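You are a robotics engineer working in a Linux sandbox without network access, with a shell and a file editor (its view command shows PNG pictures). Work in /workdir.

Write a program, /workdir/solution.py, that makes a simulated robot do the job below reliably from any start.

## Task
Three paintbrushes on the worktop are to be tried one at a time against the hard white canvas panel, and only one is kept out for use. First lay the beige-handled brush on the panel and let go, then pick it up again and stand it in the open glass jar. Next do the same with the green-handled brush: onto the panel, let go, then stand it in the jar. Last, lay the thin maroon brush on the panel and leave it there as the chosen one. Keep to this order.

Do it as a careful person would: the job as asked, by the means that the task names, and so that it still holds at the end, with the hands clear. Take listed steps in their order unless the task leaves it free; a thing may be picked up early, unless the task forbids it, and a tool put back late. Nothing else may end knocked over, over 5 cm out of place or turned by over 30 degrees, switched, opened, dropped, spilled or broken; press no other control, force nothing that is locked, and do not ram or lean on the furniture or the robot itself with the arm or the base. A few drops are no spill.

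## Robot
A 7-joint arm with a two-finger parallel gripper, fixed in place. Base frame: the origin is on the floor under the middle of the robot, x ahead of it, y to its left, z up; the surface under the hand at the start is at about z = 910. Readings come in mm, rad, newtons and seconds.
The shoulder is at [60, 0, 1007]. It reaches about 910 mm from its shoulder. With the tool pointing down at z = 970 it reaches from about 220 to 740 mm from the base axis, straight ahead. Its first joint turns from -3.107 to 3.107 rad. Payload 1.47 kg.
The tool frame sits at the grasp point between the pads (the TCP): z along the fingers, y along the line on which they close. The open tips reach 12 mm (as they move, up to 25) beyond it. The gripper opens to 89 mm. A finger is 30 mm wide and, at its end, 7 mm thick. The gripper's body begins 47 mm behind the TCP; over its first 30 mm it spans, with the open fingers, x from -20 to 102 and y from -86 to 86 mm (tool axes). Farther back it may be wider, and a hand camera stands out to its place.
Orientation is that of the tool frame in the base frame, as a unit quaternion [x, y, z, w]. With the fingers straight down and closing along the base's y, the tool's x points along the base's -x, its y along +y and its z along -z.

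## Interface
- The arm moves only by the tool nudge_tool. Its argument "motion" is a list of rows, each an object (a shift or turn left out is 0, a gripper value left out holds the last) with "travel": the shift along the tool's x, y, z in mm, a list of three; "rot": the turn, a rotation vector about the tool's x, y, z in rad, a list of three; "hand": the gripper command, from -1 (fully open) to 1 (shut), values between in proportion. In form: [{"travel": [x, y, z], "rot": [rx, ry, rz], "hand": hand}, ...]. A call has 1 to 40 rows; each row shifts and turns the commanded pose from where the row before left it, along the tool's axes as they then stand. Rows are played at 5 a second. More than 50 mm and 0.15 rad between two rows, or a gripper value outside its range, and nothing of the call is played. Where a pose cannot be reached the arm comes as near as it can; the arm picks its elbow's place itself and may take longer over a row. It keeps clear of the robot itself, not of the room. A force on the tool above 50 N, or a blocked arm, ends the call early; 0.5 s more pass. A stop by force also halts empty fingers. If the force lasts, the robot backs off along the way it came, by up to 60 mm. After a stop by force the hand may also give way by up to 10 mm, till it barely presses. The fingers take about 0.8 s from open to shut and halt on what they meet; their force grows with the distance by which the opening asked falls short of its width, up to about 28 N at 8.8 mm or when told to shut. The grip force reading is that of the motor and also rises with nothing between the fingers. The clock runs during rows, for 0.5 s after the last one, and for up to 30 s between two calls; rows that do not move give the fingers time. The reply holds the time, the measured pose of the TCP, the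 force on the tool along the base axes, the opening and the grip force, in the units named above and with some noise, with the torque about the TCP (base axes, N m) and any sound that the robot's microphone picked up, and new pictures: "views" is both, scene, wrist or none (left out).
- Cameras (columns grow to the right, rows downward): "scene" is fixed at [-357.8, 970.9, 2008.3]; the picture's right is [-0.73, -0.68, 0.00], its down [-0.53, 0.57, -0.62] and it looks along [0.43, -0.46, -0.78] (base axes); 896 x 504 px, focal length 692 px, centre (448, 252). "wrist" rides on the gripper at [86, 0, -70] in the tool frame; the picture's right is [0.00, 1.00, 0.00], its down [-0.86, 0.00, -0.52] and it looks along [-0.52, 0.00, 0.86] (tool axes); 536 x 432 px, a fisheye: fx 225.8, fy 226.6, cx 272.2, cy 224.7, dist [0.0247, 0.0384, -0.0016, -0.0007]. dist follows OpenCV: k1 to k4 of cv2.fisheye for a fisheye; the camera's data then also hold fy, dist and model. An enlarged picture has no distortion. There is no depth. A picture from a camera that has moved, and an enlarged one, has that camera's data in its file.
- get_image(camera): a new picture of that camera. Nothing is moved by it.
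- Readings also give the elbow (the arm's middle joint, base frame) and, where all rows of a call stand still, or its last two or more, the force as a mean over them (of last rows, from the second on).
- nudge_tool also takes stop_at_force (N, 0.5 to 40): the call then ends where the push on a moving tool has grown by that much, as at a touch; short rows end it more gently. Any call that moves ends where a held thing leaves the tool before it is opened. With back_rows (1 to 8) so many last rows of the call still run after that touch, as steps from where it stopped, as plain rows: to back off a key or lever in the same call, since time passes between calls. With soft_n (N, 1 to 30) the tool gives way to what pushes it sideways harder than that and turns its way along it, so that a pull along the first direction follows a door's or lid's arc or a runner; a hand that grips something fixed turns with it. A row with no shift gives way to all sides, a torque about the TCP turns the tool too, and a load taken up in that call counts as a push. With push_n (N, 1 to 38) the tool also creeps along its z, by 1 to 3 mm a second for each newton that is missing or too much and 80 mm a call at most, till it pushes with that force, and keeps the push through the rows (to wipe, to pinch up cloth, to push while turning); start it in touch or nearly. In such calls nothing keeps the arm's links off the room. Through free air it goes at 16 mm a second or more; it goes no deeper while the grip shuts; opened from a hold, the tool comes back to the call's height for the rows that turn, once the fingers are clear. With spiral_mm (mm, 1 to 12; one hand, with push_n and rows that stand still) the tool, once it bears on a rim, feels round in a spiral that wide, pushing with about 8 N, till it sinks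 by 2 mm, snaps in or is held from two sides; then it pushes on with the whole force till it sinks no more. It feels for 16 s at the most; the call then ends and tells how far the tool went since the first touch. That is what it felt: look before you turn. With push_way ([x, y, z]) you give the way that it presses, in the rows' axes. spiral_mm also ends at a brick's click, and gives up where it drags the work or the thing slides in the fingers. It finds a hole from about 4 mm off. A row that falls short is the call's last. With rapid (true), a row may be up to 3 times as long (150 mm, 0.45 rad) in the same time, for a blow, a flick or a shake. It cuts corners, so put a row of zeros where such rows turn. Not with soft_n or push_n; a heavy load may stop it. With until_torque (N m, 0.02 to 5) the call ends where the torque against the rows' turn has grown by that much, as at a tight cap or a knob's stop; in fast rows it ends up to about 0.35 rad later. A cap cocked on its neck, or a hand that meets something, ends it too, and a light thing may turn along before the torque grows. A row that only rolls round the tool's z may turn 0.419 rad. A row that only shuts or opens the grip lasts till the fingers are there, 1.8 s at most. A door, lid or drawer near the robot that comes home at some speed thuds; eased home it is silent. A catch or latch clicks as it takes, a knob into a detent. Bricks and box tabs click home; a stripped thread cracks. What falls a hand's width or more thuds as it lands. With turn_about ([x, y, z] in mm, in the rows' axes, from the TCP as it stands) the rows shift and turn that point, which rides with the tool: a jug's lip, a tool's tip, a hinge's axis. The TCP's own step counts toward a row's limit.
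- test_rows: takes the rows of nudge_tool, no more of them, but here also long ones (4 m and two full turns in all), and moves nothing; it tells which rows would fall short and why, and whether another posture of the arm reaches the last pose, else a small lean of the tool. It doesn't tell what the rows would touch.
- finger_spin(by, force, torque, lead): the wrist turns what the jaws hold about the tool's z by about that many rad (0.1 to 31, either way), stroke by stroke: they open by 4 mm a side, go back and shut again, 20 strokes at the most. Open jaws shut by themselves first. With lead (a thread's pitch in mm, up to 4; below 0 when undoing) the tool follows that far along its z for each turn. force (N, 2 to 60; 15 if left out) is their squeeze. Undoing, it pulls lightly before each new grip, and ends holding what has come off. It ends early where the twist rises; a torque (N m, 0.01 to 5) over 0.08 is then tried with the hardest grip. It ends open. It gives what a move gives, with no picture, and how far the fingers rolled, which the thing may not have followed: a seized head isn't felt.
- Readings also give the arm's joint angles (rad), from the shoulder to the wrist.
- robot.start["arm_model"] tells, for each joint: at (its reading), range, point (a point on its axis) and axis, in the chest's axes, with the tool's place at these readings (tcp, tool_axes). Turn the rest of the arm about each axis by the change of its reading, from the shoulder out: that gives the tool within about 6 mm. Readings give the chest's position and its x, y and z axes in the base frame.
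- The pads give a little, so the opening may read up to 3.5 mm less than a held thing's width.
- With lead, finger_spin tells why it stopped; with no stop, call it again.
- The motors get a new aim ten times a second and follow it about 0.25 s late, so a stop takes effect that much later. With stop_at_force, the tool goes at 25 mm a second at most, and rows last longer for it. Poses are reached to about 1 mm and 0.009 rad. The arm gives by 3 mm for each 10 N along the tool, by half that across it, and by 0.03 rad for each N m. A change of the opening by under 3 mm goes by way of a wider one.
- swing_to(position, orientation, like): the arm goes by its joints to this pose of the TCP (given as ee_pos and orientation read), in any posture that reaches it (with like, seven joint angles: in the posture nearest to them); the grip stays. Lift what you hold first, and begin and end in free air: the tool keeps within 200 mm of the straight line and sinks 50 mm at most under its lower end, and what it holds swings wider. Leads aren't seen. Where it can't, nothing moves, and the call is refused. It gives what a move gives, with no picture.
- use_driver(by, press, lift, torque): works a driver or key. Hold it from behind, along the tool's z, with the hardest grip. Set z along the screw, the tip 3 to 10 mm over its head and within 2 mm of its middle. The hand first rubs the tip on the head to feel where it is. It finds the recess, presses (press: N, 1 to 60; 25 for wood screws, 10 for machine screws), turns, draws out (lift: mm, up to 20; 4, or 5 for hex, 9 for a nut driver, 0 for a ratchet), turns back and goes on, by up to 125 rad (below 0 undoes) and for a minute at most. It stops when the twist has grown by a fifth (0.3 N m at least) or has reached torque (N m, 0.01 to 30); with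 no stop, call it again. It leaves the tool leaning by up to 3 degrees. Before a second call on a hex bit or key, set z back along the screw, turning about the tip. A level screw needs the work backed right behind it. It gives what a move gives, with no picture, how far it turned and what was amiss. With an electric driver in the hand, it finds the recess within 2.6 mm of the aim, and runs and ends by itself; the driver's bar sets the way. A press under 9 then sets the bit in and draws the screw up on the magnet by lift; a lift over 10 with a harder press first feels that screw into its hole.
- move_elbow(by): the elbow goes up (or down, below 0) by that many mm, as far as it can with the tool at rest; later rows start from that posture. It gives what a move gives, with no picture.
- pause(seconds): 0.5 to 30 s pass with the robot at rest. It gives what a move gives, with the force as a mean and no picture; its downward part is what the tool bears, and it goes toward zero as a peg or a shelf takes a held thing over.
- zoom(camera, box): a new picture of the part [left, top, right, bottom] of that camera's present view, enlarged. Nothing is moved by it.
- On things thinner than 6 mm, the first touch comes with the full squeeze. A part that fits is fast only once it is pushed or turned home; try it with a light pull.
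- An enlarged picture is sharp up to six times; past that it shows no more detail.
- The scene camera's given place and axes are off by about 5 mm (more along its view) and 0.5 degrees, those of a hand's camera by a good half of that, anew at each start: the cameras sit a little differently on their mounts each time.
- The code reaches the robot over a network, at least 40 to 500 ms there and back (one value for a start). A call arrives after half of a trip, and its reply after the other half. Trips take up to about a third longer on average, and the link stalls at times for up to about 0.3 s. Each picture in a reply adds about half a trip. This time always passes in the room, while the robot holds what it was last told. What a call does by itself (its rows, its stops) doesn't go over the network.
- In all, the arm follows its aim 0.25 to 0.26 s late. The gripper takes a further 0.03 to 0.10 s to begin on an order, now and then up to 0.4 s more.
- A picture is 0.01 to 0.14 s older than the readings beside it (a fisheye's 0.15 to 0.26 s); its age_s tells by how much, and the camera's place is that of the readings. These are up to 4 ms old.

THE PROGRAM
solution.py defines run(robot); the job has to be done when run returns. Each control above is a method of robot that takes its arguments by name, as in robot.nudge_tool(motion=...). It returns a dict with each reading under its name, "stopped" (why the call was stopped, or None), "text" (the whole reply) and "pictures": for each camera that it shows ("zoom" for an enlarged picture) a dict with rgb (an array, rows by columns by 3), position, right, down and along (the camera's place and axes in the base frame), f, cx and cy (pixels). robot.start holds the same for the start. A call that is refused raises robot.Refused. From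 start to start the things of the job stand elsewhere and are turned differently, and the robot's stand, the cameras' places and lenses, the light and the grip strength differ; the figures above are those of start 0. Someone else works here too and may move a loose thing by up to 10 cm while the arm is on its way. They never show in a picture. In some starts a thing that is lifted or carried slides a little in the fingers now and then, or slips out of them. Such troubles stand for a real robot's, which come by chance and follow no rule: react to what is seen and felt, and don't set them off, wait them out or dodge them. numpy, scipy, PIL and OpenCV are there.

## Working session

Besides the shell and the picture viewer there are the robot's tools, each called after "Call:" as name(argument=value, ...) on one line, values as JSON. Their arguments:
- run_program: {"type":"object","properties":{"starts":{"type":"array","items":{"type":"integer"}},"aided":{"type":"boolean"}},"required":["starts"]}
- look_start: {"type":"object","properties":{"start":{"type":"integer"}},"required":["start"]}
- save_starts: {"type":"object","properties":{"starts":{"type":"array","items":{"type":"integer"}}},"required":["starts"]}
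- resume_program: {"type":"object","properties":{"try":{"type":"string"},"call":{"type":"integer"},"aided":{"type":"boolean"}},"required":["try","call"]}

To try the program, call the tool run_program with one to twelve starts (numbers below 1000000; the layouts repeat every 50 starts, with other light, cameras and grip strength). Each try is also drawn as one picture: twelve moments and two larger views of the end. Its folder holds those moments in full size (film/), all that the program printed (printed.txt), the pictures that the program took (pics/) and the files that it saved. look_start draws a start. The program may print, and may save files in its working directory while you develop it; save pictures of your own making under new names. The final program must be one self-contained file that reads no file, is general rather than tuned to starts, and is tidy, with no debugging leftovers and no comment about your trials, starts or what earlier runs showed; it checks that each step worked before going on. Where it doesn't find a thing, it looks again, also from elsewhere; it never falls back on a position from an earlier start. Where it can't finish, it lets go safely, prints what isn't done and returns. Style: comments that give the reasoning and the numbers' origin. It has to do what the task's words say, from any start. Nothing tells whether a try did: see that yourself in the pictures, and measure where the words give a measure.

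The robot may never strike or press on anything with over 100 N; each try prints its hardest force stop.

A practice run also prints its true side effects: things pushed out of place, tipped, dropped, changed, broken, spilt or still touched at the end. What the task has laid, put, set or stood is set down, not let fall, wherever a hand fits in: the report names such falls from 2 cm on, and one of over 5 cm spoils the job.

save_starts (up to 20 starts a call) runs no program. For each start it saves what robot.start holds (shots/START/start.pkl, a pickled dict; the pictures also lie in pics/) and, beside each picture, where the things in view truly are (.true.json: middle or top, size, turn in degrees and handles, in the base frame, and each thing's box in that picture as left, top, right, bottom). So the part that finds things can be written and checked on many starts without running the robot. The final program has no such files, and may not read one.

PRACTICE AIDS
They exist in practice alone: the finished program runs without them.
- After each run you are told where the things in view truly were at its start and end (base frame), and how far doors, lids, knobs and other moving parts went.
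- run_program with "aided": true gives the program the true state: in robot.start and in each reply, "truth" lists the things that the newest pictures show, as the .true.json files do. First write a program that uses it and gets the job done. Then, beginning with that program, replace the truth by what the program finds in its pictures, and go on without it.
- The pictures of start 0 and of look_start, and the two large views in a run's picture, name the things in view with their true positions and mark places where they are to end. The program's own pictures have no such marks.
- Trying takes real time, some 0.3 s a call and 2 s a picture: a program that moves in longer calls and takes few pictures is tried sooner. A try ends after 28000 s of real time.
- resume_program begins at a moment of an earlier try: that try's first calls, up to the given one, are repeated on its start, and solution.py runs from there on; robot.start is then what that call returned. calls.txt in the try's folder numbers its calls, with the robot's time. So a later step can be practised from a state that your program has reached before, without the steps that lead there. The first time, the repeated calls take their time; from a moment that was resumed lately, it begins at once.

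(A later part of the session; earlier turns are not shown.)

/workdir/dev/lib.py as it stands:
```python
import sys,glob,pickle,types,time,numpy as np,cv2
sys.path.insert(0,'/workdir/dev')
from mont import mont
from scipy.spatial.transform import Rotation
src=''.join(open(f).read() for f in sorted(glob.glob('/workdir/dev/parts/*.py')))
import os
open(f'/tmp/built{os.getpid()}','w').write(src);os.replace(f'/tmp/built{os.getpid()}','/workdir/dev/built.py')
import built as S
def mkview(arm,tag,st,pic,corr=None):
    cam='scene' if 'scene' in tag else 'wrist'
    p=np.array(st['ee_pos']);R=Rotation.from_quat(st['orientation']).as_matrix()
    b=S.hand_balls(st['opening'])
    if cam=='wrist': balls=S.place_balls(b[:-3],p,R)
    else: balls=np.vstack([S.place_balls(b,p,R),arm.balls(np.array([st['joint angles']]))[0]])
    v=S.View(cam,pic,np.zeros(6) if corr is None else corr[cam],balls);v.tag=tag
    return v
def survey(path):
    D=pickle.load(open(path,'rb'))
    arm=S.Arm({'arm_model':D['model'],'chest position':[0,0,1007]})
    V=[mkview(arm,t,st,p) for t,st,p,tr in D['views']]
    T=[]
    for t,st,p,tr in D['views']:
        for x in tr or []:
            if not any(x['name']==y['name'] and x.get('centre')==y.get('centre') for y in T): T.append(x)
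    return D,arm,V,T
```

```bash
cd /workdir; cat dev/parts/3_plan.py dev/parts/4_hand.py
```

```text
# ----------------------------------------------------------------------------
# Planning. Many ways to do a step are checked against the room, and the one
# with the most space and the least motion is taken.
# ----------------------------------------------------------------------------

HOVER = 90.0     # the hand waits this high over a grasp; its camera then sees a whole brush
SPREAD = 32.0    # opening around a handle: 9 mm to spare on each side of the thickest


def corner_gap(a, b):
    """Signed distance to the region where both a and b are below 0."""
    return np.hypot(np.maximum(a, 0), np.maximum(b, 0)) + np.minimum(np.maximum(a, b), 0)


def cylinder_gap(balls, cylinders):
    """The least distance of each set of balls from upright cylinders."""
    x, y, z, radius = np.moveaxis(balls.astype(np.float32), -1, 0)
    gap = np.full(x.shape[:-1], 500.0)
    for cx, cy, size, bottom, top in np.float32(cylinders):
        outside = corner_gap(np.hypot(x - cx, y - cy) - size, np.maximum(bottom - z, z - top))
        gap = np.minimum(gap, (outside - radius).min(-1))
    return gap


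def brush_balls(brush, pose):
    s = np.linspace(brush.stations[0], brush.stations[-1], 19)
    centres = along(pose, s)
    radii = np.broadcast_to(radius_at(brush, s)[:, None], centres.shape[:-1] + (1,))
    return np.concatenate([centres, radii], -1)


def shortfall(gap, least, ample):
    """A cost that grows from 0 to 1 as a gap shrinks, and is endless below the least."""
    return np.where(gap < least, np.inf, ramp(gap, ample, least) ** 2)


def some_cheap(cost, count):
    """Of very many choices, a varied lot of the cheaper ones will do."""
    order = np.argsort(cost + RANDOM.uniform(0, 3, len(cost)))[:count]
    return order[np.isfinite(cost[order])]


def pick_from(stack, index):
    """The same index into each field of a Pose, an Entry or Ways."""
    return type(stack)(*(field[index] for field in stack))


def grasps(brush, stations, tilts, camera_sides):
    """Ways to hold a lying brush, as its poses in the tool frame.

    A positive tilt points the fingers toward the tail, and camera side 1 puts
    the camera there. The fingertips' lowest corner stays 1 mm off the surface.
    """
    s, tilt, side = (c[:, None] for c in combinations(stations, np.radians(tilts), camera_sides))
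    x, _, z = np.eye(3)
    axis = -side * np.cos(tilt) * x - np.sin(tilt) * z
    up = side * np.sin(tilt) * x - np.cos(tilt) * z
    corner = -15 * side * np.sign(tilt) * x + tip_reach(SPREAD) * z
    return Pose(corner + (radius_at(brush, 20) - 1) * up - s * axis, axis)


def tool_pose(grasp, pose, side):
    """The tool's pose that brings a held brush to a pose, with the hand on the given side."""
    def frame(axis, toward):
        third = unit(np.cross(axis, toward))
        return np.stack(np.broadcast_arrays(axis, np.cross(third, axis), third), -1)

    R = frame(pose.axis, side) @ np.swapaxes(frame(grasp.axis, -UP), -1, -2)
    return pose.centre - apply(R, grasp.centre), R


def panel_pose(brush, panel):
    """A brush along each of the panel's diagonals, both ways: the only lines of 218 mm.

    The thin brush fits. A flat one is shifted so that its bristles, which bear
    on the surface, are on the panel and only its raised tail sticks out.
    """
    corner = np.arctan2(PANEL[1], PANEL[0])
    axis = heading(bearing(panel.axis) + np.array([corner, -corner, np.pi + corner, np.pi - corner]))
    shift = max(brush.stations[-1] - 104, 0)
    return Pose(panel.centre + radius_at(brush, 20) * UP - shift * axis, axis)


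# A way into the jar: the level direction in which the hand points, the brush's
# lean, the direction of that lean, how far beside the jar's middle it passes,
# and how far it bows toward the hand at first.
Entry = namedtuple("Entry", "azimuth lean toward aside bow")
JAR_STROKE = 145.0   # from the jar's floor to where the tail waits 40 mm over the rim


def jar_pose(brush, jar, entry, height):
    """The brush with its tail this far from the jar's floor, and the side its hand is on.

    It goes in leaning, so that it has only a little way to tip, in a known
    direction, when it is let go. The bow keeps the arm low and within reach.
    """
    _, lean, _, aside, bow = (np.asarray(field)[..., None] for field in entry)
    toward, side = heading(entry.toward), -heading(entry.azimuth)
    height, slant = np.asarray(height)[..., None], UP + lean * toward
    # The rim is crossed off its middle, which leaves the tail room on the floor.
    mouth = at_height(jar, JAR_RIM) + 25 * lean * toward + aside * np.cross(UP, toward)
    tail = mouth - (JAR_RIM - JAR_FLOOR) * slant + height * unit(slant)
    axis = unit(slant + bow * height / JAR_STROKE * side)
    return Pose(tail - brush.stations[0] * axis, axis), side


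def off_middle(jar, pose):
    """How far from the jar's middle a brush's axis crosses the level of the rim."""
    crossing = pose.centre + (JAR_RIM - pose.centre[..., 2:]) / pose.axis[..., 2:] * pose.axis
    return norm((crossing - jar)[..., :2])


def brush_cylinders(brush, pose):
    return [(x, y, r + 1, z - r, z + r) for x, y, z, r in brush_balls(brush, pose)]


WITHDRAWAL = 70.0    # back along the fingers, clear of a standing brush
COMPASS = np.radians(np.arange(0, 360, 15))

# Grasps as stations, tilts in degrees and camera sides. For the jar, the fingers
# have to stay above its rim, and the camera has to look toward the tail.
LAY_GRASPS = (-70, -50, -25, 0, 20, 32), (0, -10, 10, -20, 20, -35, 35), (1, -1)
JAR_GRASPS = (20, 33, 46), (20, 35, 45), (1,)

# For each way to do a step: the index of the choice, the posture to start in,
# the cost, and the balls that hand and arm sweep.
Ways = namedtuple("Ways", "choice q cost swept")


class Room:
    """The furniture and the things as last seen, and plans that keep clear of them."""

    def __init__(self, arm, inward, edge):
        self.arm, self.inward, self.edge = arm, inward, edge
        self.along = np.cross(UP, inward)
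        self.panel = self.jar = None
        self.brushes = {}
        # Until the survey is done, the whole worktop counts as filled up to 235 mm.
        self.bystanders = [cylinder(inward * (edge + 5000), 5000, 0, 235)]

    def depth(self, points):
        return points @ self.inward - self.edge

    def place(self, aside, depth, z):
        return aside * self.along + (self.edge + depth) * self.inward + z * UP

    def on_panel(self, brush):
        """Whether the brush lies there with all of it over the panel but its very ends."""
        pose = self.brushes.get(brush)
        return (pose is not None and not stands(pose)
                and over_panel(self.panel, along(pose, [-75, 85]), 0).all())

    def obstacles(self, without, jar=True):
        cylinders = list(self.bystanders)
        if jar and self.jar is not None:
            cylinders += [cylinder(self.jar, JAR_RADIUS, 0, 85), cylinder(self.jar, 30, 85, 103)]
        for brush, pose in self.brushes.items():
            if brush != without:
                cylinders += brush_cylinders(brush, pose)
        return cylinders

    def gap(self, balls, cylinders, touching=0):
        """Distance from the room. The first `touching` balls may meet the worktop."""
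        depth, z = self.depth(balls[..., :3]), balls[..., 2]
        worktop = corner_gap(-depth, z - TOP)
        worktop[..., :touching] = np.inf
        fixed = np.min([worktop, corner_gap(SHELF - depth, SHELF_Z - z), WALL - depth], 0)
        return np.minimum((fixed - balls[..., 3]).min(-1), cylinder_gap(balls, cylinders))

    def arm_gap(self, q, hand, cylinders):
        """The links' distance from the room, and the hand's from the robot's own body."""
        links = self.arm.balls(q)
        outer = np.concatenate([links[:, 12:], hand], 1)
        column = [(*self.arm.shoulder[:2], 70, 0, self.arm.shoulder[2] + 60)]
        upper = (norm(outer[:, :, None, :3] - links[:, None, :3, :3])
                 - outer[:, :, None, 3] - links[:, None, :3, 3]).min((1, 2))
        return np.min([self.gap(links, cylinders), cylinder_gap(outer, column), upper], 0)

    def ways(self, brush, p, R, cost):
        """The postures in which the tool can follow each row of poses."""
        cylinders, balls = self.obstacles(brush), hand_balls(SPREAD)
        # The wrist is 247 mm behind the TCP and gets at most 730 mm from the shoulder.
        cost = np.where(norm(p - 247 * R[..., 2] - self.arm.shoulder).max(1) < 730, cost, np.inf)
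        choice = some_cheap(cost, 3000)
        gap = self.gap(place_balls(balls, p[choice], R[choice]), cylinders, PAD_BALLS).min(1)
        cost = cost[choice] + 3 * shortfall(gap, 3, 25)
        lot = some_cheap(cost, 500)
        if not len(lot):
            return Ways(lot, np.zeros((0, 7)), np.zeros(0), np.zeros((0, 1, 4)))
        index, start = self.arm.postures(p[choice[lot], 0], R[choice[lot], 0])
        # With the wrist bent backward, swing_to often finds no way.
        choice, cost = choice[lot[index]], cost[lot[index]] + 1.5 * ramp(start[:, 5], 0.4, -0.2)
        q, swept = start, []
        for k in range(p.shape[1]):
            q, found = self.arm.solve(p[choice, k], R[choice, k], q, 4)
            hand = place_balls(balls, p[choice, k], R[choice, k])
            gap = self.arm_gap(q, hand[:, PAD_BALLS:], cylinders)
            slack = np.where(found, self.arm.slack(q), -1)
            cost += 2 * (shortfall(gap, 15, 60) + shortfall(slack, 0, 0.4)) / p.shape[1]
            swept += [hand, self.arm.balls(q)[:, 6:] + (0, 0, 0, 12)]
        return pick_from(Ways(choice, start, cost, np.concatenate(swept, 1)), np.isfinite(cost))

    def tool_over(self, grasp, pose, height):
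        """The tool's pose for a brush at this height over a lying pose."""
        # At long reach the hand rolls toward the shoulder. On the worktop that may be
        # 0.1 rad: with one finger down, the pads still get below a thin handle's middle.
        out = (pose.centre - self.arm.shoulder) * (1, 1, 0)
        roll = ramp(norm(out), 630, 710)[..., None] * (0.1 + 0.15 * height / HOVER)
        return tool_pose(grasp, Pose(pose.centre + height * UP, pose.axis), UP - roll * unit(out))

    def ways_down(self, brush, grasp, pose):
        """Ways to come down to lying poses, with or for the brush."""
        p, R = zip(*[self.tool_over(grasp, pose, height) for height in np.linspace(HOVER, 0, 4)])
        return self.ways(brush, np.stack(p, 1), np.stack(R, 1), np.zeros(len(p[0])))

    def ways_to_lay(self, brush, grasp, poses):
        """Ways to lay the brush down, for each grasp and pose, and the pose of each."""
        which, where = combinations(range(len(grasp.centre)), range(len(poses.centre)))
        grasp, pose = pick_from(grasp, which), pick_from(poses, where)
        ways = self.ways_down(brush, grasp, pose)
        # Upright fingers near the brush's balance point, 15 mm from its middle, hold it best.
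        cost = (3 * shortfall(cylinder_gap(brush_balls(brush, pose), self.obstacles(brush)), 2, 25)
                + 1.5 * np.abs(grasp.axis[:, 2]) + 0.008 * np.abs(station(grasp) - 15))
        return (ways._replace(choice=which[ways.choice], cost=ways.cost + cost[ways.choice]),
                where[ways.choice])

    def ways_to_stand(self, brush, grasp, hindrance):
        """Ways into the jar, for each grasp and entry, and the entry of each."""
        outward = bearing(self.jar - self.arm.shoulder)
        azimuth, lean, turn, aside, bow = combinations(
            outward + np.radians(np.arange(-135, 136, 7.5)), (0.17, 0.3), COMPASS[::2],
            (0,) if brush == BEIGE_BRUSH else (-12, 0, 12), (0, 0.35))
        entry = Entry(azimuth, lean, azimuth + turn, aside, bow)
        heights = np.linspace(JAR_STROKE, 0, 5)[:, None]
        pose, side = jar_pose(brush, self.jar, entry, heights)
        moving = brush_balls(brush, pose)
        cost = (3 * shortfall(self.gap(moving, self.obstacles(brush, jar=False), 19).min(0), -3, 12)
                + shortfall(JAR_MOUTH - 7 - off_middle(self.jar, pose)[2:].max(0), 2, 14)
                + np.interp(entry.toward, COMPASS, hindrance, period=2 * np.pi) + bow
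                + 0.25 * (1 - np.cos(turn)))    # leaning away, it tips out of the fingers
        # The hand's picture ends at a slope of 0.42 to the fingers; the mouth should be in it.
        ahead = along(grasp, [brush.stations[0] - 40])[:, 0] - CAMERA
        awkward = 1.5 * ramp(ahead[:, 0] / ahead[:, 2], 0.3, 0.55) + 0.004 * station(grasp)
        which, way = combinations(range(len(grasp.centre)), some_cheap(cost, len(cost)))
        p, R = tool_pose(pick_from(grasp, which), pick_from(pose, np.s_[:, way]), side[way])
        p = np.vstack([p, [p[-1] - share * WITHDRAWAL * R[-1, :, :, 2] for share in (0.5, 1)]])
        R = np.vstack([R, R[[-1, -1]]])
        ways = self.ways(brush, p.swapaxes(0, 1), R.swapaxes(0, 1), cost[way] + awkward[which])
        way = way[ways.choice]
        swept = np.concatenate([ways.swept, moving[-1, way] - (0, 0, 0, 3)], 1)
        return ways._replace(choice=which[ways.choice], swept=swept), pick_from(entry, way)

    def hindrance(self, brush):
        """What it costs the later steps if this brush leans each way in the jar."""
        steps = []
        for later in BRUSHES[BRUSHES.index(brush) + 1:]:
            options, places = grasps(later, *LAY_GRASPS), panel_pose(later, self.panel)
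            empty = copy.copy(self)
            empty.brushes = {other: pose for other, pose in self.brushes.items() if stands(pose)}
            steps += [self.ways_down(later, options, self.brushes[later]),
                      empty.ways_to_lay(later, options, places)[0]]
            if later != MAROON_BRUSH:
                options = grasps(later, *JAR_GRASPS)
                steps += [empty.ways_to_lay(later, options, places)[0],
                          empty.ways_to_stand(later, options, 0 * COMPASS)[0]]
        costs = np.zeros(len(COMPASS))
        for ways in steps:
            # Only what comes within 130 mm of the jar can meet a brush in it.
            distance = norm(ways.swept[..., :2] - self.jar[:2]) - ways.swept[..., 3]
            balls = ways.swept[:, (distance < 130).any(0)] if (distance < 130).any() else ways.swept
            for k, toward in enumerate(heading(COMPASS)[:, :2]):
                resting = standing_pose(brush, self.jar, np.r_[-29 * toward, 18 * toward])
                gap = cylinder_gap(balls, brush_cylinders(brush, resting))
                costs[k] += (ways.cost + 3 * shortfall(gap, 3, 25)).min(initial=15)
        # It may come to rest a step of the compass off its aim.
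        costs = (np.roll(costs, 1) + 2 * costs + np.roll(costs, -1)) / 4
        return costs - costs.min()

    def costs_to_jar(self, brush):
        """For each diagonal of the panel, the cost of going on from there to the jar."""
        options, poses = grasps(brush, *JAR_GRASPS), panel_pose(brush, self.panel)
        onward, _ = self.ways_to_stand(brush, options, self.hindrance(brush))
        return np.array([best_chain(None, self.ways_down(brush, options, pick_from(poses, k)),
                                    onward).min(initial=20) for k in range(4)])

    def route(self, start, goal, balls, held):
        """Postures to swing through, each reached in a straight line of the joints."""
        cylinders = self.obstacles(held)

        def gap(q):
            hand = place_balls(balls, *self.arm.forward(q)[:2])
            return np.minimum(self.gap(hand, cylinders), self.arm_gap(q, hand, cylinders) - 10)

        ends = np.array([start, goal])
        (first, last), spare = self.arm.forward(ends)[0], gap(ends) - 2
        for stops in (0, 1, 2, 3, 3, 5, 5):
            count, t = 100 if stops else 1, np.linspace(0, 1, stops + 2)[:, None]
            arch = np.sqrt(np.maximum(4 * t * (1 - t), 0))
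            lift = (RANDOM.uniform(0, 250, (count, 1, 1)) * UP
                    + RANDOM.normal(0, 25 * stops, (count, 1, 3)) * [1, 1, 0])
            q = start + t * (goal - start) + arch * RANDOM.normal(0, 0.1 * stops, (count, 1, 7))
            aim = first + t * (last - first) + arch * lift
            q = self.arm.solve(aim.reshape(-1, 3), None, q.reshape(-1, 7), 6)[0].reshape(q.shape)
            q[:, 0], q[:, -1] = start, goal
            share = np.linspace(0, 1, 80 // (stops + 1))[:, None]
            path = q[:, :-1, None] + share * np.diff(q, axis=1)[:, :, None]
            tcp = self.arm.forward(path.reshape(-1, 7))[0].reshape(path.shape[:-1] + (3,))
            # swing_to takes another way if the tool strays 200 mm or sinks 50 mm.
            line = tcp[:, :, :1] + share * (tcp[:, :, -1:] - tcp[:, :, :1])
            good = ((norm(tcp - line) < 130)
                    & (tcp[..., 2] > line[..., 2].min(2, keepdims=True) - 30)).all((1, 2))
            good &= (self.arm.slack(q[:, 1:-1]) > 0).all(1)
            cost = norm(np.diff(q, axis=1)).sum(1)
            if held:
                # Low and over the worktop, a brush that slips can be picked up again.
                good &= self.depth(tcp).min((1, 2)) > min(60, self.depth(first), self.depth(last)) - 20
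                cost += tcp[..., 2].mean((1, 2)) / 100
            # 25 mm are kept, or near an end as much as that end has.
            for k in np.flatnonzero(good)[np.argsort(cost[good])]:
                samples = path[k].reshape(-1, 7)
                need = np.min(spare + 60 * norm(samples[:, None] - ends) ** 2, 1)
                if (gap(samples) > np.minimum(need, 25)).all():
                    return q[k, 1:]
        return None


def best_chain(q, first, second):
    """The cheapest way to go on from posture q by a first and a second way with one grasp."""
    if not len(first.cost) or not len(second.cost):
        return np.full(len(first.cost), np.inf)
    travel = np.where(first.choice[:, None] == second.choice,
                      effort(first.q[:, None], second.q) + second.cost, np.inf)
    return (0 if q is None else 0.3 * effort(q, first.q)) + first.cost + travel.min(1)


def effort(q0, q1):
    """The cost of a swing; the last joint only spins the hand and counts less."""
    return 0.4 * norm((q1 - q0) * [1, 1, 1, 1, 1, 1, 0.5])


# ----------------------------------------------------------------------------
# Driving the robot
# ----------------------------------------------------------------------------

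class Hand:
    """The robot's controls in base coordinates, with its latest readings."""

    def __init__(self, robot):
        self.robot, self.arm = robot, Arm(robot.start)
        self.corrections = {"wrist": np.zeros(6), "scene": np.zeros(6)}
        self.read(robot.start)

    def read(self, reply):
        self.p, self.q = np.array(reply["ee_pos"]), np.array(reply["joint angles"])
        self.R = Rotation.from_quat(reply["orientation"]).as_matrix()
        self.opening, self.force = reply["opening"], np.array(reply["force"])
        self.stopped = reply.get("stopped")

    def settle(self):
        """Wait out the arm's lag and a picture's age, 0.26 s each."""
        self.read(self.robot.pause(seconds=0.5))

    def glide(self, p, R=None, step=18.0, touch=None):
        """Go straight to a pose; with touch (N), say whether something stopped the hand."""
        spin = self.R.T @ turn_between(self.R, self.R if R is None else R)
        count = int(np.clip(np.ceil(max(norm(p - self.p) / step, norm(spin) / 0.08)), 1, 40))
        frames = self.R @ Rotation.from_rotvec(np.outer(range(count), spin / count)).as_matrix()
        rows = [{"travel": ((p - self.p) / count @ frame).tolist(), "rot": (spin / count).tolist()}
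                for frame in frames]
        guard = {"stop_at_force": touch} if touch else {}
        self.read(self.robot.nudge_tool(motion=rows, **guard))
        stopped = self.stopped
        self.settle()
        self.stopped = stopped
        return bool(stopped)

    def set_opening(self, opening):
        self.read(self.robot.nudge_tool(motion=[{"hand": 1 - 2 * opening / FULL_OPENING}]))
        self.settle()

    def swing(self, q, splits=3):
        """Go to a posture; a stretch for which swing_to finds no way is done in halves."""
        p, R = self.arm.forward(q[None])[:2]
        try:
            self.read(self.robot.swing_to(position=p[0].tolist(), like=q.tolist(),
                                          orientation=Rotation.from_matrix(R[0]).as_quat().tolist()))
        except self.robot.Refused:
            if not splits:
                raise
            self.swing((self.q + q) / 2, splits - 1)
            if not self.stopped:
                self.swing(q, splits - 1)

    def view(self, camera, picture):
        hand = place_balls(hand_balls(self.opening), self.p, self.R)
        # The last three balls are the hand's camera, which doesn't see itself.
        balls = hand[:-3] if camera == "wrist" else np.vstack([hand, self.arm.balls(self.q[None])[0]])
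        return View(camera, picture, self.corrections[camera], balls)

    def picture(self, camera):
        return self.view(camera, self.robot.get_image(camera=camera)["pictures"][camera])

    def enlarged(self, camera, box):
        reply = self.robot.zoom(camera=camera, box=[float(edge) for edge in box])
        return self.view(camera, reply["pictures"]["zoom"])

    def close_up(self, view, points):
        """An enlarged picture of the points, as a list that is empty if they are out of view."""
        pixels = view.project(points)
        pixels = np.clip(pixels[pixels[:, 0] > -1e3], 0, view.size)
        if not len(pixels) or np.ptp(pixels, axis=0).min() < 20:
            return []
        return [self.enlarged(view.camera, [*pixels.min(0), *pixels.max(0)])]
```

```bash
cd /workdir; cat dev/parts/5_job.py; cat dev/debug.py
```

```text
# ----------------------------------------------------------------------------
# The job
# ----------------------------------------------------------------------------

# Least scores at which a thing counts as seen: about half of a clear sighting.
BRUSH_SEEN, PANEL_SEEN, JAR_SEEN = 0.3, 0.15, 0.18
TOUCH = 3.0      # N; six times the noise of the force reading
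REACH = 130.0    # around a thing's last place: it may have been moved by 100 mm
PATIENCE = 6     # setbacks in a row before the job is given up


def box_around(centre, half, height):
    """The corners of a box that stands on a point."""
    return centre + np.column_stack(combinations((-half, half), (-half, half), (0, height)))


def stack(*poses):
    return Pose(*map(np.array, zip(*poses)))


class Job:
    def __init__(self, robot):
        self.robot, self.hand = robot, Hand(robot)
        first = [self.hand.view(name, robot.start["pictures"][name]) for name in ("scene", "wrist")]
        self.scene = first[0]
        self.room = Room(self.hand.arm, *find_front_edge(first))
        # The part of the worktop that the arm reaches, and a little beyond its edge.
        self.worktop = Grid(self.room.place(0, 290, TOP), self.room.along, (640, 330), 1.5)
        self.calibrated = False
        self.held = self.grasp = None
        self.doubt = 0.0         # by how many rad the held brush may have pivoted unseen
        self.laid = None         # the brush last let go of on the panel
        self.tried = set()       # the brushes that were then seen to lie there
        self.places = []         # where brushes were taken from: level spots for a brush
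        self.setbacks = 0        # since the last step that worked
        # A pose in free air that a straight line leads to; at first, above all things.
        self.refuge = at_height(self.hand.p, max(self.hand.p[2], TOP + 290)), self.hand.R

    # -- Getting about -------------------------------------------------------

    def balls(self):
        """The hand and what it holds, in the tool frame."""
        balls = hand_balls(self.hand.opening)
        if not self.held:
            return balls
        brush = brush_balls(self.held, self.grasp)
        brush[:, 3] += self.doubt * norm(brush[:, :3] - PAD)
        return np.vstack([balls, brush])

    def take_best(self, ways, cost):
        """Swing to the start of the cheapest way that can be got to, and return its index."""
        # After a setback some chance is mixed in, so that the same way isn't tried again.
        cost = cost + RANDOM.uniform(0, 0.5 * self.setbacks, len(cost))
        for k in np.argsort(cost)[:min(np.isfinite(cost).sum(), 8)]:
            route = self.room.route(self.hand.q, ways.q[k], self.balls(), self.held)
            if route is None:
                continue
            self.refuge = None
            try:
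                for q in route:
                    self.hand.swing(q)
                    self.check_grip()
                    if self.hand.stopped:
                        raise Setback(f"the arm was stopped on its way ({self.hand.stopped})")
            except self.robot.Refused:
                continue
            self.hand.settle()
            self.refuge = self.hand.p, self.hand.R
            return k
        raise Setback("no free way for the arm")

    def glide(self, p, R=None):
        """A move through free air."""
        stopped = self.hand.glide(p, R)
        self.check_grip()
        if stopped or norm(self.hand.p - p) > 6:
            raise Setback(f"the hand fell short of its aim ({self.hand.stopped})")

    def feel(self, p, R, way, early):
        """Creep on to a pose along `way`. Something has to stop the hand within `early` mm of it."""
        # 3 mm rows while far off; the 1 mm rows keep a touch under 10 N despite the lag.
        touched = (self.hand.glide(p - 9 * way, R, step=3.0, touch=TOUCH)
                   or self.hand.glide(p + 14 * way, R, step=1.0, touch=TOUCH))
        self.check_grip()
        short = (p - self.hand.p) @ way
        if not touched or short > early:
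            raise Setback(f"a touch came {short:.0f} mm early" if touched else "no surface is felt")

    def check_grip(self):
        # Even the thin handle keeps the fingers 4 mm apart.
        if self.held and self.hand.opening < 2.5:
            name, self.held = self.held.name, None
            raise Setback(f"the {name} has slipped out of the fingers")

    # -- Looking -------------------------------------------------------------

    def view_from(self, aside, depth):
        """Go to where the hand's camera looks down on this part of the worktop."""
        room, p = self.room, self.room.place(aside, depth, TOP + 285)
        out = (p - room.arm.shoulder) * (1, 1, 0)
        p = p - max(norm(out) - 640, 0) * unit(out)    # short of a stretched arm
        # Turned outward as the arm is, and tilted to make up for the camera's slant.
        R = (Rotation.from_euler("z", bearing(room.inward) + aside / 900)
             * Rotation.from_euler("x", np.pi) * Rotation.from_euler("y", 0.42)).as_matrix()
        ways = room.ways(None, p[None, None], R[None, None], np.zeros(1))
        self.take_best(ways, ways.cost + effort(self.hand.q, ways.q))

    def survey(self, offset):
        """Pictures of the whole worktop, taken along a zigzag."""
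        hand, room, views = self.hand, self.room, []
        stations = [(-360, 130), (-216, 250), (-72, 110), (72, 270), (216, 110), (360, 230)]
        if hand.p @ room.along > 0:
            stations.reverse()
        missed = 0
        for k, (aside, depth) in enumerate(stations):
            try:
                self.view_from(aside + offset, depth - offset)
            except Setback:
                # Four viewpoints still show all of it; with fewer, splashes pass for things.
                missed += 1
                if missed > 2:
                    raise
                continue
            if hand.opening < 80:
                hand.set_opening(FULL_OPENING)    # out of the camera's way
            views += [hand.picture("wrist"), hand.enlarged("wrist", (134, 50, 410, 326))]
            # The scene camera gets each part of the worktop while the arm is off it.
            part = room.place(stations[(k + 3) % 6][0], 300, TOP)
            views += hand.close_up(self.scene, box_around(part, 200, 220))
        if not self.calibrated:
            sharp = [view for view in views if not view.fisheye]
            hand.corrections, self.calibrated = calibrate(sharp, self.worktop), True
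            for view in views + [self.scene]:
                view.correct(hand.corrections[view.camera])
        return views

    def look(self, centre, height=0):
        """New pictures of a place from both cameras."""
        wide = self.hand.picture("wrist")
        views = [wide, *self.hand.close_up(self.scene, box_around(centre, 170, height))]
        if height:    # the jar's thin rim needs the hand's camera enlarged too
            views += self.hand.close_up(wide, box_around(centre + 80 * UP, 70, 80))
        return views

    def near(self, centre, half):
        return Grid(centre, self.room.along, (half + REACH,) * 2, 1.5)

    def take_stock(self):
        """Find all things; where one isn't seen, look again from other places."""
        room, grid = self.room, self.worktop
        for offset in (0, 50, -40):
            views = self.survey(offset)
            panel, panel_score = find_panel(views, grid, room.panel)
            jar, jar_score = find_jar(views, grid, room.jar)
            seen, brushes = {"panel": panel_score > PANEL_SEEN, "jar": jar_score > JAR_SEEN}, {}
            for brush in BRUSHES:
                brushes[brush], score = max(find_lying_brush(brush, views, grid, panel),
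                                            find_standing_brush(brush, views, jar),
                                            key=lambda found: found[1])
                seen[brush.name] = score > BRUSH_SEEN
            if all(seen.values()):
                room.panel, room.jar, room.brushes = panel, jar, brushes
                room.bystanders = find_bystanders(views, grid, jar)
                return
        raise Lost("can't find the " + " and the ".join(name for name in seen if not seen[name]))

    def see_panel(self, views):
        """Update the panel's place, and return how far its corners have moved."""
        old = self.room.panel
        panel, score = find_panel(views, self.near(old.centre, 100), old)
        if score < PANEL_SEEN:
            raise Setback("the panel isn't in sight")
        # The panel looks the same turned end for end; this keeps the diagonals' numbers.
        self.room.panel = panel._replace(axis=panel.axis * np.copysign(1, panel.axis @ old.axis))
        return norm(panel.centre - old.centre) + 109 * norm(self.room.panel.axis - old.axis)

    def see_jar(self, views):
        """Update the jar and what stands in it, and return how far it has moved."""
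        room, old = self.room, self.room.jar
        jar, score = find_jar(views, self.near(old, 40), old)
        if score < JAR_SEEN:
            raise Setback("the jar isn't in sight")
        room.jar = jar
        for brush, pose in room.brushes.items():
            if stands(pose):
                new, score = find_standing_brush(brush, views, jar)
                carried = pose._replace(centre=pose.centre + jar - old)
                room.brushes[brush] = new if score > BRUSH_SEEN else carried
        return norm(jar - old)

    def see_lying(self, brush, views):
        """Update a lying brush's place, and return how far its ends have moved."""
        room, old = self.room, self.room.brushes[brush]
        pose, score = find_lying_brush(brush, views, self.near(old.centre, 100), room.panel, old)
        if score < BRUSH_SEEN:
            raise Setback(f"the {brush.name} isn't in sight")
        room.brushes[brush] = pose
        return shift_between(brush, old, pose)

    def see_standing(self, brush, views):
        self.room.brushes[brush], score = find_standing_brush(brush, views, self.room.jar)
        if score < BRUSH_SEEN:
            raise Setback(f"the {brush.name} isn't seen in the jar")

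    def see_held(self, views):
        """Update the grasp, and return how far the brush's ends have moved in the hand."""
        self.check_grip()
        old = self.grasp
        grasp, score = find_held_brush(self.held, views, old, self.hand.p, self.hand.R)
        if score < BRUSH_SEEN:
            raise Setback(f"the {self.held.name} isn't seen in the fingers")
        self.grasp = grasp
        return shift_between(self.held, old, grasp)

    # -- Taking and placing --------------------------------------------------

    def pick(self, brush, options, onward):
        """Take a lying brush by the grasp that best suits the ways onward()."""
        hand, room = self.hand, self.room
        hand.set_opening(SPREAD)
        for _ in range(4):
            ways = room.ways_down(brush, options, room.brushes[brush])
            best = self.take_best(ways, best_chain(hand.q, ways, onward()))
            grasp = pick_from(options, ways.choice[best])
            # Look from above and again just short of it; plan anew if it has been moved.
            for height in (25, 15):
                if self.see_lying(brush, self.look(room.brushes[brush].centre)) > 25:
                    break
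                self.glide(*room.tool_over(grasp, room.brushes[brush], height))
            else:
                break
            self.glide(*self.refuge)
        else:
            raise Setback(f"the {brush.name} doesn't stay in place")
        self.feel(*room.tool_over(grasp, room.brushes[brush], 0), -UP, 10)
        # The tips advance 0.3 mm as they shut, so a level hand backs off a little. A
        # rolled one presses instead, and sinks as its lower finger comes in and up.
        self.glide(hand.p + (0.6 - 25 * abs(hand.R[2, 1])) * UP)
        hand.set_opening(0)
        # The opening may read up to 3.5 mm less than the handle is thick.
        if abs(hand.opening - 2 * radius_at(brush, station(grasp))) > 4.5:
            raise Setback(f"the fingers didn't close on the {brush.name}")
        pose = room.brushes.pop(brush)
        self.places.append(pose)
        self.laid = None
        self.held, self.doubt, flat = brush, 0.0, hand.R * (1, 0, 1)    # the pads centre it
        self.grasp = Pose((pose.centre - hand.p) @ flat, unit(pose.axis @ flat))
        self.glide(*self.refuge)
        self.see_held(self.look(pose.centre + HOVER * UP))

    def release(self, pose):
        self.room.brushes[self.held], self.held = pose, None
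        self.hand.set_opening(SPREAD)

    def lay(self, pose, early):
        """Lower the held brush to a lying pose till it bears, let go, and go back up."""
        self.feel(*self.room.tool_over(self.grasp, pose, 0), -UP, early)
        self.release(pose)
        self.glide(*self.refuge)

    def put_aside(self):
        """Lay the held brush back where a brush has lain before."""
        places = stack(*self.places)
        ways, which = self.room.ways_to_lay(self.held, stack(self.grasp), places)
        place = pick_from(places, which[self.take_best(ways, ways.cost + effort(self.hand.q, ways.q))])
        with contextlib.suppress(Setback):    # if it can't be seen, the touch has to do
            self.see_held(self.look(place.centre + HOVER * UP))
        self.check_grip()
        if self.held:
            self.lay(place, 30)

    # -- The steps -----------------------------------------------------------

    def try_on_panel(self, brush):
        """Lay a brush on the panel, let go, and look where it lies."""
        hand, room = self.hand, self.room
        then = np.zeros(4) if brush == MAROON_BRUSH else room.costs_to_jar(brush)

        def onward(options):
            ways, diagonals = room.ways_to_lay(brush, options, panel_pose(brush, room.panel))
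            return ways._replace(cost=ways.cost + then[diagonals]), diagonals

        options = grasps(brush, *LAY_GRASPS)
        self.pick(brush, options, lambda: onward(options)[0])
        for _ in range(4):
            ways, diagonals = onward(stack(self.grasp))
            diagonal = diagonals[self.take_best(ways, ways.cost + effort(hand.q, ways.q))]
            for height in (25, 15):
                views = self.look(room.panel.centre)
                if max(self.see_held(views), self.see_panel(views)) > 25:
                    break
                pose = pick_from(panel_pose(brush, room.panel), diagonal)
                self.glide(*room.tool_over(self.grasp, pose, height))
            else:
                break
            self.glide(*self.refuge)
        else:
            raise Setback("the panel doesn't stay in place")
        self.lay(pose, 15)
        self.laid = brush
        views = self.look(room.panel.centre)
        self.see_panel(views)
        self.see_lying(brush, views)
        if not room.on_panel(brush):
            raise Setback(f"the {brush.name} doesn't lie well on the panel")

    def stand_in_jar(self, brush):
        """Stand a brush in the jar, let go, and see that it stands there."""
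        hand, room = self.hand, self.room
        hindrance, options = room.hindrance(brush), grasps(brush, *JAR_GRASPS)
        self.pick(brush, options, lambda: room.ways_to_stand(brush, options, hindrance)[0])
        for _ in range(4):
            ways, entries = room.ways_to_stand(brush, stack(self.grasp), hindrance)
            entry = pick_from(entries, self.take_best(ways, ways.cost + effort(hand.q, ways.q)))
            for height in (JAR_STROKE - 15, JAR_STROKE - 30):
                views = self.look(room.jar, 330)
                if max(self.see_held(views), self.see_jar(views)) > 20:
                    break
                self.glide(*tool_pose(self.grasp, *jar_pose(brush, room.jar, entry, height)))
            else:
                break
            self.glide(*self.refuge)
        else:
            raise Setback("the jar doesn't stay in place")
        pose, side = jar_pose(brush, room.jar, entry, 0)
        self.feel(*tool_pose(self.grasp, pose, side), -pose.axis, 25)
        self.check_in_jar(self.look(room.jar, 240))
        self.release(pose)
        self.refuge = hand.p - WITHDRAWAL * hand.R[:, 2], hand.R
        self.glide(*self.refuge)
        self.see_standing(brush, self.look(room.jar, 240))

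    def check_in_jar(self, views):
        """Before letting go: the jar hasn't gone elsewhere and the handle is in its mouth."""
        hand, room = self.hand, self.room
        jar, score = find_jar(views, self.near(room.jar, 40), room.jar)
        if self.see_held(views) > 25:
            raise Setback(f"the {self.held.name} has been pushed aside in the fingers")
        pose = Pose(hand.p + hand.R @ self.grasp.centre, hand.R @ self.grasp.axis)
        if off_middle(jar if score > JAR_SEEN else room.jar, pose) > JAR_MOUTH + 5:
            raise Setback(f"the {self.held.name} has missed the jar")

    def check_all(self):
        """Take the hand clear and see that everything is still as it was left."""
        room = self.room
        self.view_from(np.clip((room.jar + room.panel.centre) @ room.along / 2, -250, 250), 110)
        views = self.look(room.jar, 240)
        for brush in BRUSHES[:2]:
            self.see_standing(brush, views)
        views = self.look(room.panel.centre)
        self.see_panel(views)
        self.see_lying(MAROON_BRUSH, views)

    def steps_left(self):
        """What is still to do, in the task's order, going by what was last seen."""
        room, steps = self.room, []
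        if self.laid and room.on_panel(self.laid):
            self.tried.add(self.laid)
        for brush in BRUSHES:
            chosen = brush == MAROON_BRUSH
            if brush not in self.tried or chosen and not room.on_panel(brush):
                steps.append((self.try_on_panel, brush, "laid on the panel"))
            if not chosen and not (brush in room.brushes and stands(room.brushes[brush])):
                steps.append((self.stand_in_jar, brush, "stood in the jar"))
        return steps

    # -- Setbacks ------------------------------------------------------------

    def back_out(self):
        self.doubt = 0.3
        if not self.held and self.hand.opening < SPREAD - 3:
            self.hand.set_opening(SPREAD)
        if self.refuge is not None:
            self.hand.glide(*self.refuge)
        self.check_grip()

    def recover(self):
        """Get into free air with an empty hand and find all things anew."""
        self.back_out()
        if self.held:
            self.put_aside()
        self.take_stock()

    def give_up(self):
        """Leave the hand empty and clear."""
        for _ in range(3):
            try:
                self.back_out()
                if self.held:
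                    self.put_aside()
                return self.view_from(0, 110)
            except (Setback, self.robot.Refused):
                self.setbacks += 1
        if self.held:
            # With no way to a known spot, it is set down on whatever is below.
            start = self.hand.p
            self.hand.glide(at_height(start, TOP), step=8.0, touch=TOUCH)
            self.hand.set_opening(SPREAD)
            self.hand.glide(start)

    def run(self):
        fresh = False
        for _ in range(8 * PATIENCE):
            try:
                if not fresh:
                    self.recover()
                    fresh = True
                for step, brush, _ in self.steps_left()[:1]:
                    step(brush)
                    self.setbacks = 0
                if not self.steps_left():
                    self.check_all()
                if not self.steps_left():
                    print("Done: two brushes stand in the jar, the maroon one lies on the panel.")
                    return
            except (Setback, self.robot.Refused) as reason:
                print("Setback:", reason)
                self.setbacks, fresh = self.setbacks + 1, False
                if self.setbacks == PATIENCE or isinstance(reason, Lost):
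                    break
        self.give_up()
        left = [f"the {brush.name} is still to be {aim}" for _, brush, aim in self.steps_left()]
        print("Not done:", "; ".join(left) or "the result couldn't be confirmed")


def run(robot):
    Job(robot).run()


# ---- development only: logging ----
import pickle, time, traceback
_run = run
def run(robot):
    log = {'calls': [], 'looks': []}
    truth = {}
    def f(v, n=0): return '[' + ' '.join(f'{x:.{n}f}' for x in np.ravel(v)) + ']'
    out = open('log.txt', 'w')
    def note(*a): print(f"{log.get('t', 0):6.1f}", *[str(x).replace('the force on the tool changed by as much as was asked; the commanded pose now lies on the row\'s line, as far along as the tool got', 'TOUCH') for x in a], file=out, flush=True)
    import builtins
    globals()['print'] = lambda *a, **k: builtins.print(*a, **k) if k else (builtins.print(f"{log.get('t', 0):.0f}", *a), note('PRINT', *a))
    class Spy:
        start = robot.start; Refused = robot.Refused
        def __getattr__(self, name):
            def call(**kw):
                try: r = getattr(robot, name)(**kw)
                except robot.Refused as x:
                    note('REFUSED', name, x, f(kw.get('like', []), 2), 'from', f(log.get('q', []), 2)); raise
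                if r.get('truth') is not None: log['truth'] = r['truth'] + log.get('truth', [])[:60]
                if 'time_s' in r: log['t'] = r['time_s']; log['q'] = r['joint angles']
                if name == 'swing_to':
                    d = np.abs(np.array(r['joint angles']) - kw['like']).max()
                    note('  swing', f(r['ee_pos']), f(r['joint angles'], 1), f'dq {d:.2f}' if d > .05 else '', r['stopped'] or '')
                elif name == 'nudge_tool' and (r['stopped'] or 'hand' in kw['motion'][0]):
                    note('  nudge', f(r['ee_pos'], 1), 'F', f(r['force'], 1), 'open', r['opening'], r['gripper_force'], r['stopped'] or '')
                if 'sound' in r or 'thud' in r['text']: note('  SOUND', r.get('sound'), [l for l in r['text'].split('\n') if 'thud' in l])
                return r
            return call
    def true(word, c):
        L = [x for x in log.get('truth', []) if word in x['name'] and 'centre' in x]
        L = [x for x in L[:12] if norm(np.array(x['centre']) - c) < 150] or L
        return min(L[:3], key=lambda x: norm(np.array(x['centre']) - c)) if L else None
    def wrap(name, show):
        old = globals()[name]
        def new(*a):
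            r = old(*a); note(' ', name[5:], show(a, r)); return r
        globals()[name] = new
    def versus(word, c):
        x = true(word, c)
        return '' if x is None else f" err {f(c - x['centre'])} yaw {x['yaw']:.0f} tilt {x['tilt']}"
    def brush(a, r): return f"{a[0].name[:5]} {r[1]:.2f} {f(r[0].centre)} yaw {np.degrees(bearing(r[0].axis)):.0f} tilt {np.degrees(np.arcsin(r[0].axis[2])):.0f}" + versus('paintbrush', r[0].centre)
    def held(a, r):
        c, d = a[3] + a[4] @ r[0].centre, a[4] @ r[0].axis
        x = true('paintbrush', c); tr = ''
        if x is not None:
            ct = (np.array(x['centre']) - a[3]) @ a[4]; tr = f" TRUE-in-hand {f(ct, 1)}"
        return (f"{a[0].name[:5]} {r[1]:.2f} station {(PAD - r[0].centre) @ r[0].axis:.0f} (slid {(r[0].centre - a[2].centre) @ r[0].axis:.0f}) pivot {np.degrees(np.cross(a[2].axis, r[0].axis)[1]):.1f}"
                f" yaw {np.degrees(bearing(d)):.0f} tilt {np.degrees(np.arcsin(d[2])):.0f}" + versus('paintbrush', c) + tr)
    wrap('find_lying_brush', brush); wrap('find_standing_brush', brush); wrap('find_held_brush', held)
    wrap('find_panel', lambda a, r: f"{r[1]:.2f} {f(r[0].centre)} yaw {np.degrees(bearing(r[0].axis)) - 90:.0f}" + versus('canvas', r[0].centre))
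    wrap('find_jar', lambda a, r: f"{r[1]:.2f} {f(r[0])}" + versus('glass', r[0] + 51 * UP))
    def step(name):
        old = getattr(Job, name)
        def new(self, *a, **k):
            note(name.upper(), *[getattr(x, 'name', x) for x in a if not isinstance(x, np.ndarray)])
            return old(self, *a, **k)
        setattr(Job, name, new)
    for name in ('try_on_panel', 'stand_in_jar', 'take_stock', 'put_aside', 'check_all', 'give_up'):
        if hasattr(Job, name): step(name)
    def keeper(name):
        old = getattr(Job, name)
        def new(self, *a, **k):
            views = old(self, *a, **k)
            log['job'] = self
            pickle.dump(dict(kind=name, t=log['t'], p=self.hand.p, R=self.hand.R, q=self.hand.q, opening=self.hand.opening, corr=self.hand.corrections,
                             held=self.held and self.held.name, grasp=self.grasp and tuple(self.grasp), truth=log.get('truth'), n=self.room.inward, e=self.room.edge,
                             views=[(v.camera, v.data, np.packbits(v.free > .99)) for v in views]), open(f"look{len(log['looks']):02d}.pkl", 'wb'))
            note(f"  look{len(log['looks']):02d}"); log['looks'].append(1)
            return views
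        setattr(Job, name, new)
    keeper('look'); keeper('survey')
    try: _run(Spy())
    except Exception: print(traceback.format_exc())
```

```bash
cd /workdir; sed -n 1,75p runs/012_start14/log.txt; cat dev/looks.py; cat dev/t32.py
```

```text
   2.7 TAKE_STOCK
   5.9   swing [578 57 1195] [0.7 -0.2 -0.6 1.7 0.0 1.2 -0.2] dq 0.10 
   9.5   swing [565 243 1195] [0.8 -0.0 -0.4 1.5 0.0 1.2 -0.1] dq 0.12 
  12.5   swing [364 249 1196] [0.7 -0.6 -0.0 2.0 -0.0 1.2 0.0]  
  15.6   swing [378 465 1195] [0.8 0.0 0.2 1.5 -0.1 1.2 0.2] dq 0.09 
  18.5   swing [163 456 1195] [1.1 -0.3 0.2 1.8 -0.1 1.2 0.4]  
  22.5   swing [148 633 1195] [1.3 0.3 0.2 1.1 -0.2 1.3 0.4]  
  23.6   look00
  23.6   panel 0.28 [376 237 914] yaw 45 err [-1 -1 2] yaw -135 tilt 0
  23.6   jar 0.41 [395 540 910] err [-2 3 0] yaw 52 tilt 0
  23.6   lying_brush beige 0.93 [202 383 917] yaw 136 tilt 0 err [-1 1 -0] yaw 136 tilt 0
  23.6   standing_brush beige 0.04 [374 543 1023] yaw -162 tilt 65 err [-94 162 109] yaw 167 tilt 1
  23.6   lying_brush green 0.88 [167 489 917] yaw 133 tilt 0 err [-1 2 -0] yaw 133 tilt 0
  23.6   standing_brush green 0.01 [412 525 1025] yaw -26 tilt 68 err [-56 144 111] yaw 167 tilt 1
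  23.6   lying_brush maroo 0.77 [466 382 914] yaw 167 tilt 0 err [-2 1 0] yaw 167 tilt 1
  23.6   standing_brush maroo -0.01 [414 533 1013] yaw -124 tilt 81 err [-54 152 99] yaw 167 tilt 1
  23.6 TRY_ON_PANEL beige brush
  55.5   nudge [148.2 633.0 1195.3] F [-0.8 -0.9 -0.3] open 32.2 0.0 
  60.5   swing [238 349 1025] [1.1 -0.3 0.0 2.2 0.0 1.3 1.9]  
  61.6   look01
  61.6   lying_brush beige 0.91 [204 384 917] yaw 136 tilt 0 err [1 2 -0] yaw 136 tilt 0
  64.8   look02
  64.8   lying_brush beige 0.89 [203 384 917] yaw 136 tilt 0 err [0 2 -0] yaw 136 tilt 0
  73.0   nudge [240.1 348.2 934.8] F [0.0 -0.2 0.1] open 32.2 0.0 stopped in row 13: TOUCH
  77.2   nudge [240.9 349.1 935.1] F [0.5 -0.8 0.9] open 10.7 27.9 
  81.2   look03
  81.2   held_brush beige 0.88 station -51 (slid 0) pivot -0.2 yaw 136 tilt 0 err [0 0 0] yaw 137 tilt 4 TRUE-in-hand [-51.2 0.5 18.0]
  84.1   swing [387 171 1029] [0.9 -0.4 -0.3 2.2 -0.1 1.3 2.0] dq 0.06 
  85.2   look04
  85.2   held_brush beige 0.87 station -52 (slid 1) pivot 0.0 yaw 100 tilt -0 err [-0 1 -0] yaw 100 tilt 4 TRUE-in-hand [-50.8 0.5 18.4]
  85.2   panel 0.20 [377 242 914] yaw 45 err [0 4 2] yaw -135 tilt 0
  89.9   look05
  89.9   held_brush beige 0.87 station -53 (slid 1) pivot -0.7 yaw 99 tilt 1 err [-0 1 -1] yaw 99 tilt 4 TRUE-in-hand [-51.3 -0.1 18.0]
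  89.9   panel 0.14 [378 242 914] yaw 46 err [1 4 2] yaw -135 tilt 0
  89.9 PRINT Setback: the panel isn't in sight
  94.0 PUT_ASIDE
  95.4   swing [240 349 1027] [1.0 -0.3 0.1 2.2 0.0 1.3 1.8]  
  96.5   look06
  96.5   held_brush beige 0.88 station -51 (slid -1) pivot 0.6 yaw 137 tilt -1 err [-1 1 0] yaw 137 tilt 5 TRUE-in-hand [-50.3 0.2 18.4]
 107.5   nudge [239.9 349.0 935.2] F [-0.5 -0.5 1.1] open 10.7 27.8 stopped in row 12: TOUCH
 109.8   nudge [239.9 349.0 935.1] F [-0.1 0.7 0.4] open 31.7 0.0 
 113.8 TAKE_STOCK
 117.1   swing [148 634 1195] [1.5 0.3 0.0 1.1 -0.1 1.3 0.3]  
 119.6   nudge [148.1 633.5 1194.3] F [0.1 0.6 0.2] open 88.4 0.0 
 123.0   swing [164 458 1195] [1.4 -0.3 0.0 1.8 -0.2 1.2 0.4] dq 0.06 
 126.7   swing [377 466 1196] [1.2 0.0 -0.2 1.5 -0.1 1.2 0.2] dq 0.17 
 130.6   swing [364 252 1195] [1.1 -0.6 -0.3 2.0 -0.2 1.3 0.2] dq 0.06 
 133.8   swing [565 246 1196] [0.5 0.0 -0.0 1.5 0.0 1.2 -0.1]  
 136.7   swing [578 58 1195] [0.1 -0.1 -0.0 1.7 0.1 1.2 -0.3]  
 137.7   look07
 137.7   panel 0.32 [374 238 914] yaw 45 err [-3 0 2] yaw -135 tilt 0
 137.7   jar 0.46 [395 540 910] err [-2 3 0] yaw 52 tilt 0
 137.7   lying_brush beige 0.93 [204 386 917] yaw 136 tilt 0 err [-0 1 -0] yaw 136 tilt 9
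 137.7   standing_brush beige 0.03 [375 543 1023] yaw -162 tilt 65 err [-93 162 109] yaw 167 tilt 1
 137.7   lying_brush green 0.89 [167 489 917] yaw 133 tilt 0 err [-1 2 -0] yaw 133 tilt 0
 137.7   standing_brush green -0.01 [410 531 1023] yaw -23 tilt 65 err [-58 150 109] yaw 167 tilt 1
 137.7   lying_brush maroo 0.79 [466 382 914] yaw 167 tilt 0 err [-2 1 0] yaw 167 tilt 1
 137.7   standing_brush maroo -0.05 [390 526 1012] yaw 14 tilt 80 err [-78 145 98] yaw 167 tilt 1
 137.7 TRY_ON_PANEL beige brush
 170.4   nudge [578.6 58.0 1195.1] F [0.3 0.0 -0.6] open 32.4 0.1 
 174.4   swing [239 350 1025] [1.1 -0.3 0.0 2.2 0.0 1.3 -1.3]  
 175.5   look08
 175.5   lying_brush beige 0.89 [203 384 917] yaw 136 tilt 0 err [-1 -1 -0] yaw 136 tilt 9
 178.8   look09
 178.8   lying_brush beige 0.85 [203 383 917] yaw 136 tilt 0 err [-1 -2 -0] yaw 136 tilt 9
 186.5   nudge [239.6 348.7 934.7] F [0.2 -0.2 1.8] open 32.4 0.2 stopped in row 12: TOUCH
 190.7   nudge [241.0 348.9 935.8] F [0.9 -0.2 0.0] open 10.5 27.7 
 194.5   look10
 194.5   held_brush beige 0.80 station -51 (slid 0) pivot -0.5 yaw 136 tilt -0 err [1 -1 -0] yaw 136 tilt 9 TRUE-in-hand [52.1 -0.0 18.6]
 196.8   swing [386 171 1029] [1.0 -0.4 -0.4 2.2 -0.2 1.3 -1.1]  
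 197.9   look11
 197.9   held_brush beige 0.81 station -51 (slid -0) pivot -0.7 yaw 100 tilt -1 err [-0 -1 -0] yaw 99 tilt 9 TRUE-in-hand [51.7 -0.7 18.3]
 197.9   panel 0.33 [375 237 914] yaw 45 err [-2 -1 2] yaw -135 tilt 0
 202.2   look12
 202.2   held_brush beige 0.78 station -51 (slid 0) pivot 0.6 yaw 99 tilt 1 err [0 -1 2] yaw 99 tilt 9 TRUE-in-hand [52.2 -0.6 18.8]
from lib import *
def load(f):
    L=pickle.load(open(f,'rb'));V=[]
    for cam,data,free in L['views']:
        v=S.View.__new__(S.View)
        S.View.__init__(v,cam,data,L['corr'][cam],np.array([[0,0,-9e3,1.]]))
        h,w=data['rgb'].shape[:2]
        v.free=np.unpackbits(free)[:h*w].reshape(h,w).astype(np.float32)
        if L['kind']=='look' and cam=='wrist': v.free=S.View(cam,data,L['corr'][cam],S.place_balls(S.hand_balls(L['opening'])[:-3],L['p'],L['R'])).free
        rgb=data['rgb'].astype(np.float32)+8;room=rgb[::2,::2][v.free[::2,::2]>0];g=room.min(1);lo,hi=np.percentile(g,(65,92))
        v.shade=np.log(rgb/np.median(room[(g>=lo)&(g<=hi)],0))
        V.append(v)
    L['V']=V
    return L
def newest(L,word):
    """truth entries of the newest pictures, by name"""
    out=[]
    for x in L['truth'] or []:
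        if word in x['name'] and 'centre' in x and not any(S.norm(np.array(x['centre'])-y['centre'])<3 for y in out): out.append(x)
    return out
def show(files,out='m.png',H=330,cols=3):
    ims=[]
    for f in files:
        L=load(f if f.startswith('/') else f'/workdir/runs/{f}.pkl')
        for v in L['V']:
            im=v.data['rgb'][...,::-1].copy();c,_=cv2.findContours(np.uint8(v.free),cv2.RETR_LIST,cv2.CHAIN_APPROX_NONE);cv2.drawContours(im,c,-1,(255,255,0),1);ims.append(im)
    mont(ims,out,cols,H)
if __name__=='__main__': show(sys.argv[1:])
from heldset import *
ims=[]
for name in sys.argv[1:]:
  L=load(f'/workdir/runs/{name}.pkl');b=[x for x in S.BRUSHES if x.name==L['held']][0]
  g=S.Pose(L['grasp'][0]*[1,0,1],S.unit(L['grasp'][1]*[1,0,1]));p,R=L['p'],L['R']
  new,q=S.find_held_brush(b,L['V'],g,p,R)
  print(g,new,q,(true_pose(L,b)['centre']-p)@R)
  for v in L['V']:
    im=v.data['rgb'][...,::-1].copy();k=3;im=cv2.resize(im,None,fx=k,fy=k,interpolation=cv2.INTER_CUBIC)
    im=np.uint8(255*(im/255.)**0.7)
    m=cv2.resize(np.uint8(v.match(b.colour)*200+55*v.free),None,fx=k,fy=k)
    allpx=[]
    for G,c in((g,(0,255,0)),(new,(0,0,255))):
        P=S.Pose(p+R@G.centre,R@G.axis)
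        print(v.camera,v.fisheye,[round(float(x),2) for x in S.brush_evidence(b,[v],P,p)])
        px=v.project(S.along(P,[b.stations[0],-50,0,53,b.stations[-1]]))
        for u in px: cv2.circle(im,tuple(np.int32((u+.5)*k)),4,c,1)
        allpx+=[u for u in px if u[0]>-1e3]
    a=np.array(allpx)*k;lo=np.maximum(a.min(0)-60,0).astype(int);hi=(a.max(0)+60).astype(int)
    ims+=[im[lo[1]:hi[1],lo[0]:hi[0]]]
    if v.fisheye: ims+=[cv2.cvtColor(m,cv2.COLOR_GRAY2BGR)[lo[1]:hi[1],lo[0]:hi[0]]]
H=900
cv2.imwrite('m.png',np.hstack([cv2.resize(i,None,fx=min(H/i.shape[0],400/i.shape[1]),fy=min(H/i.shape[0],400/i.shape[1]))[:H] if 0 else cv2.copyMakeBorder(j:=cv2.resize(i,None,fx=(f:=min((H-1)/i.shape[0],400/i.shape[1])),fy=f),0,H-j.shape[0],0,2,0) for i in ims if i.size]))
```

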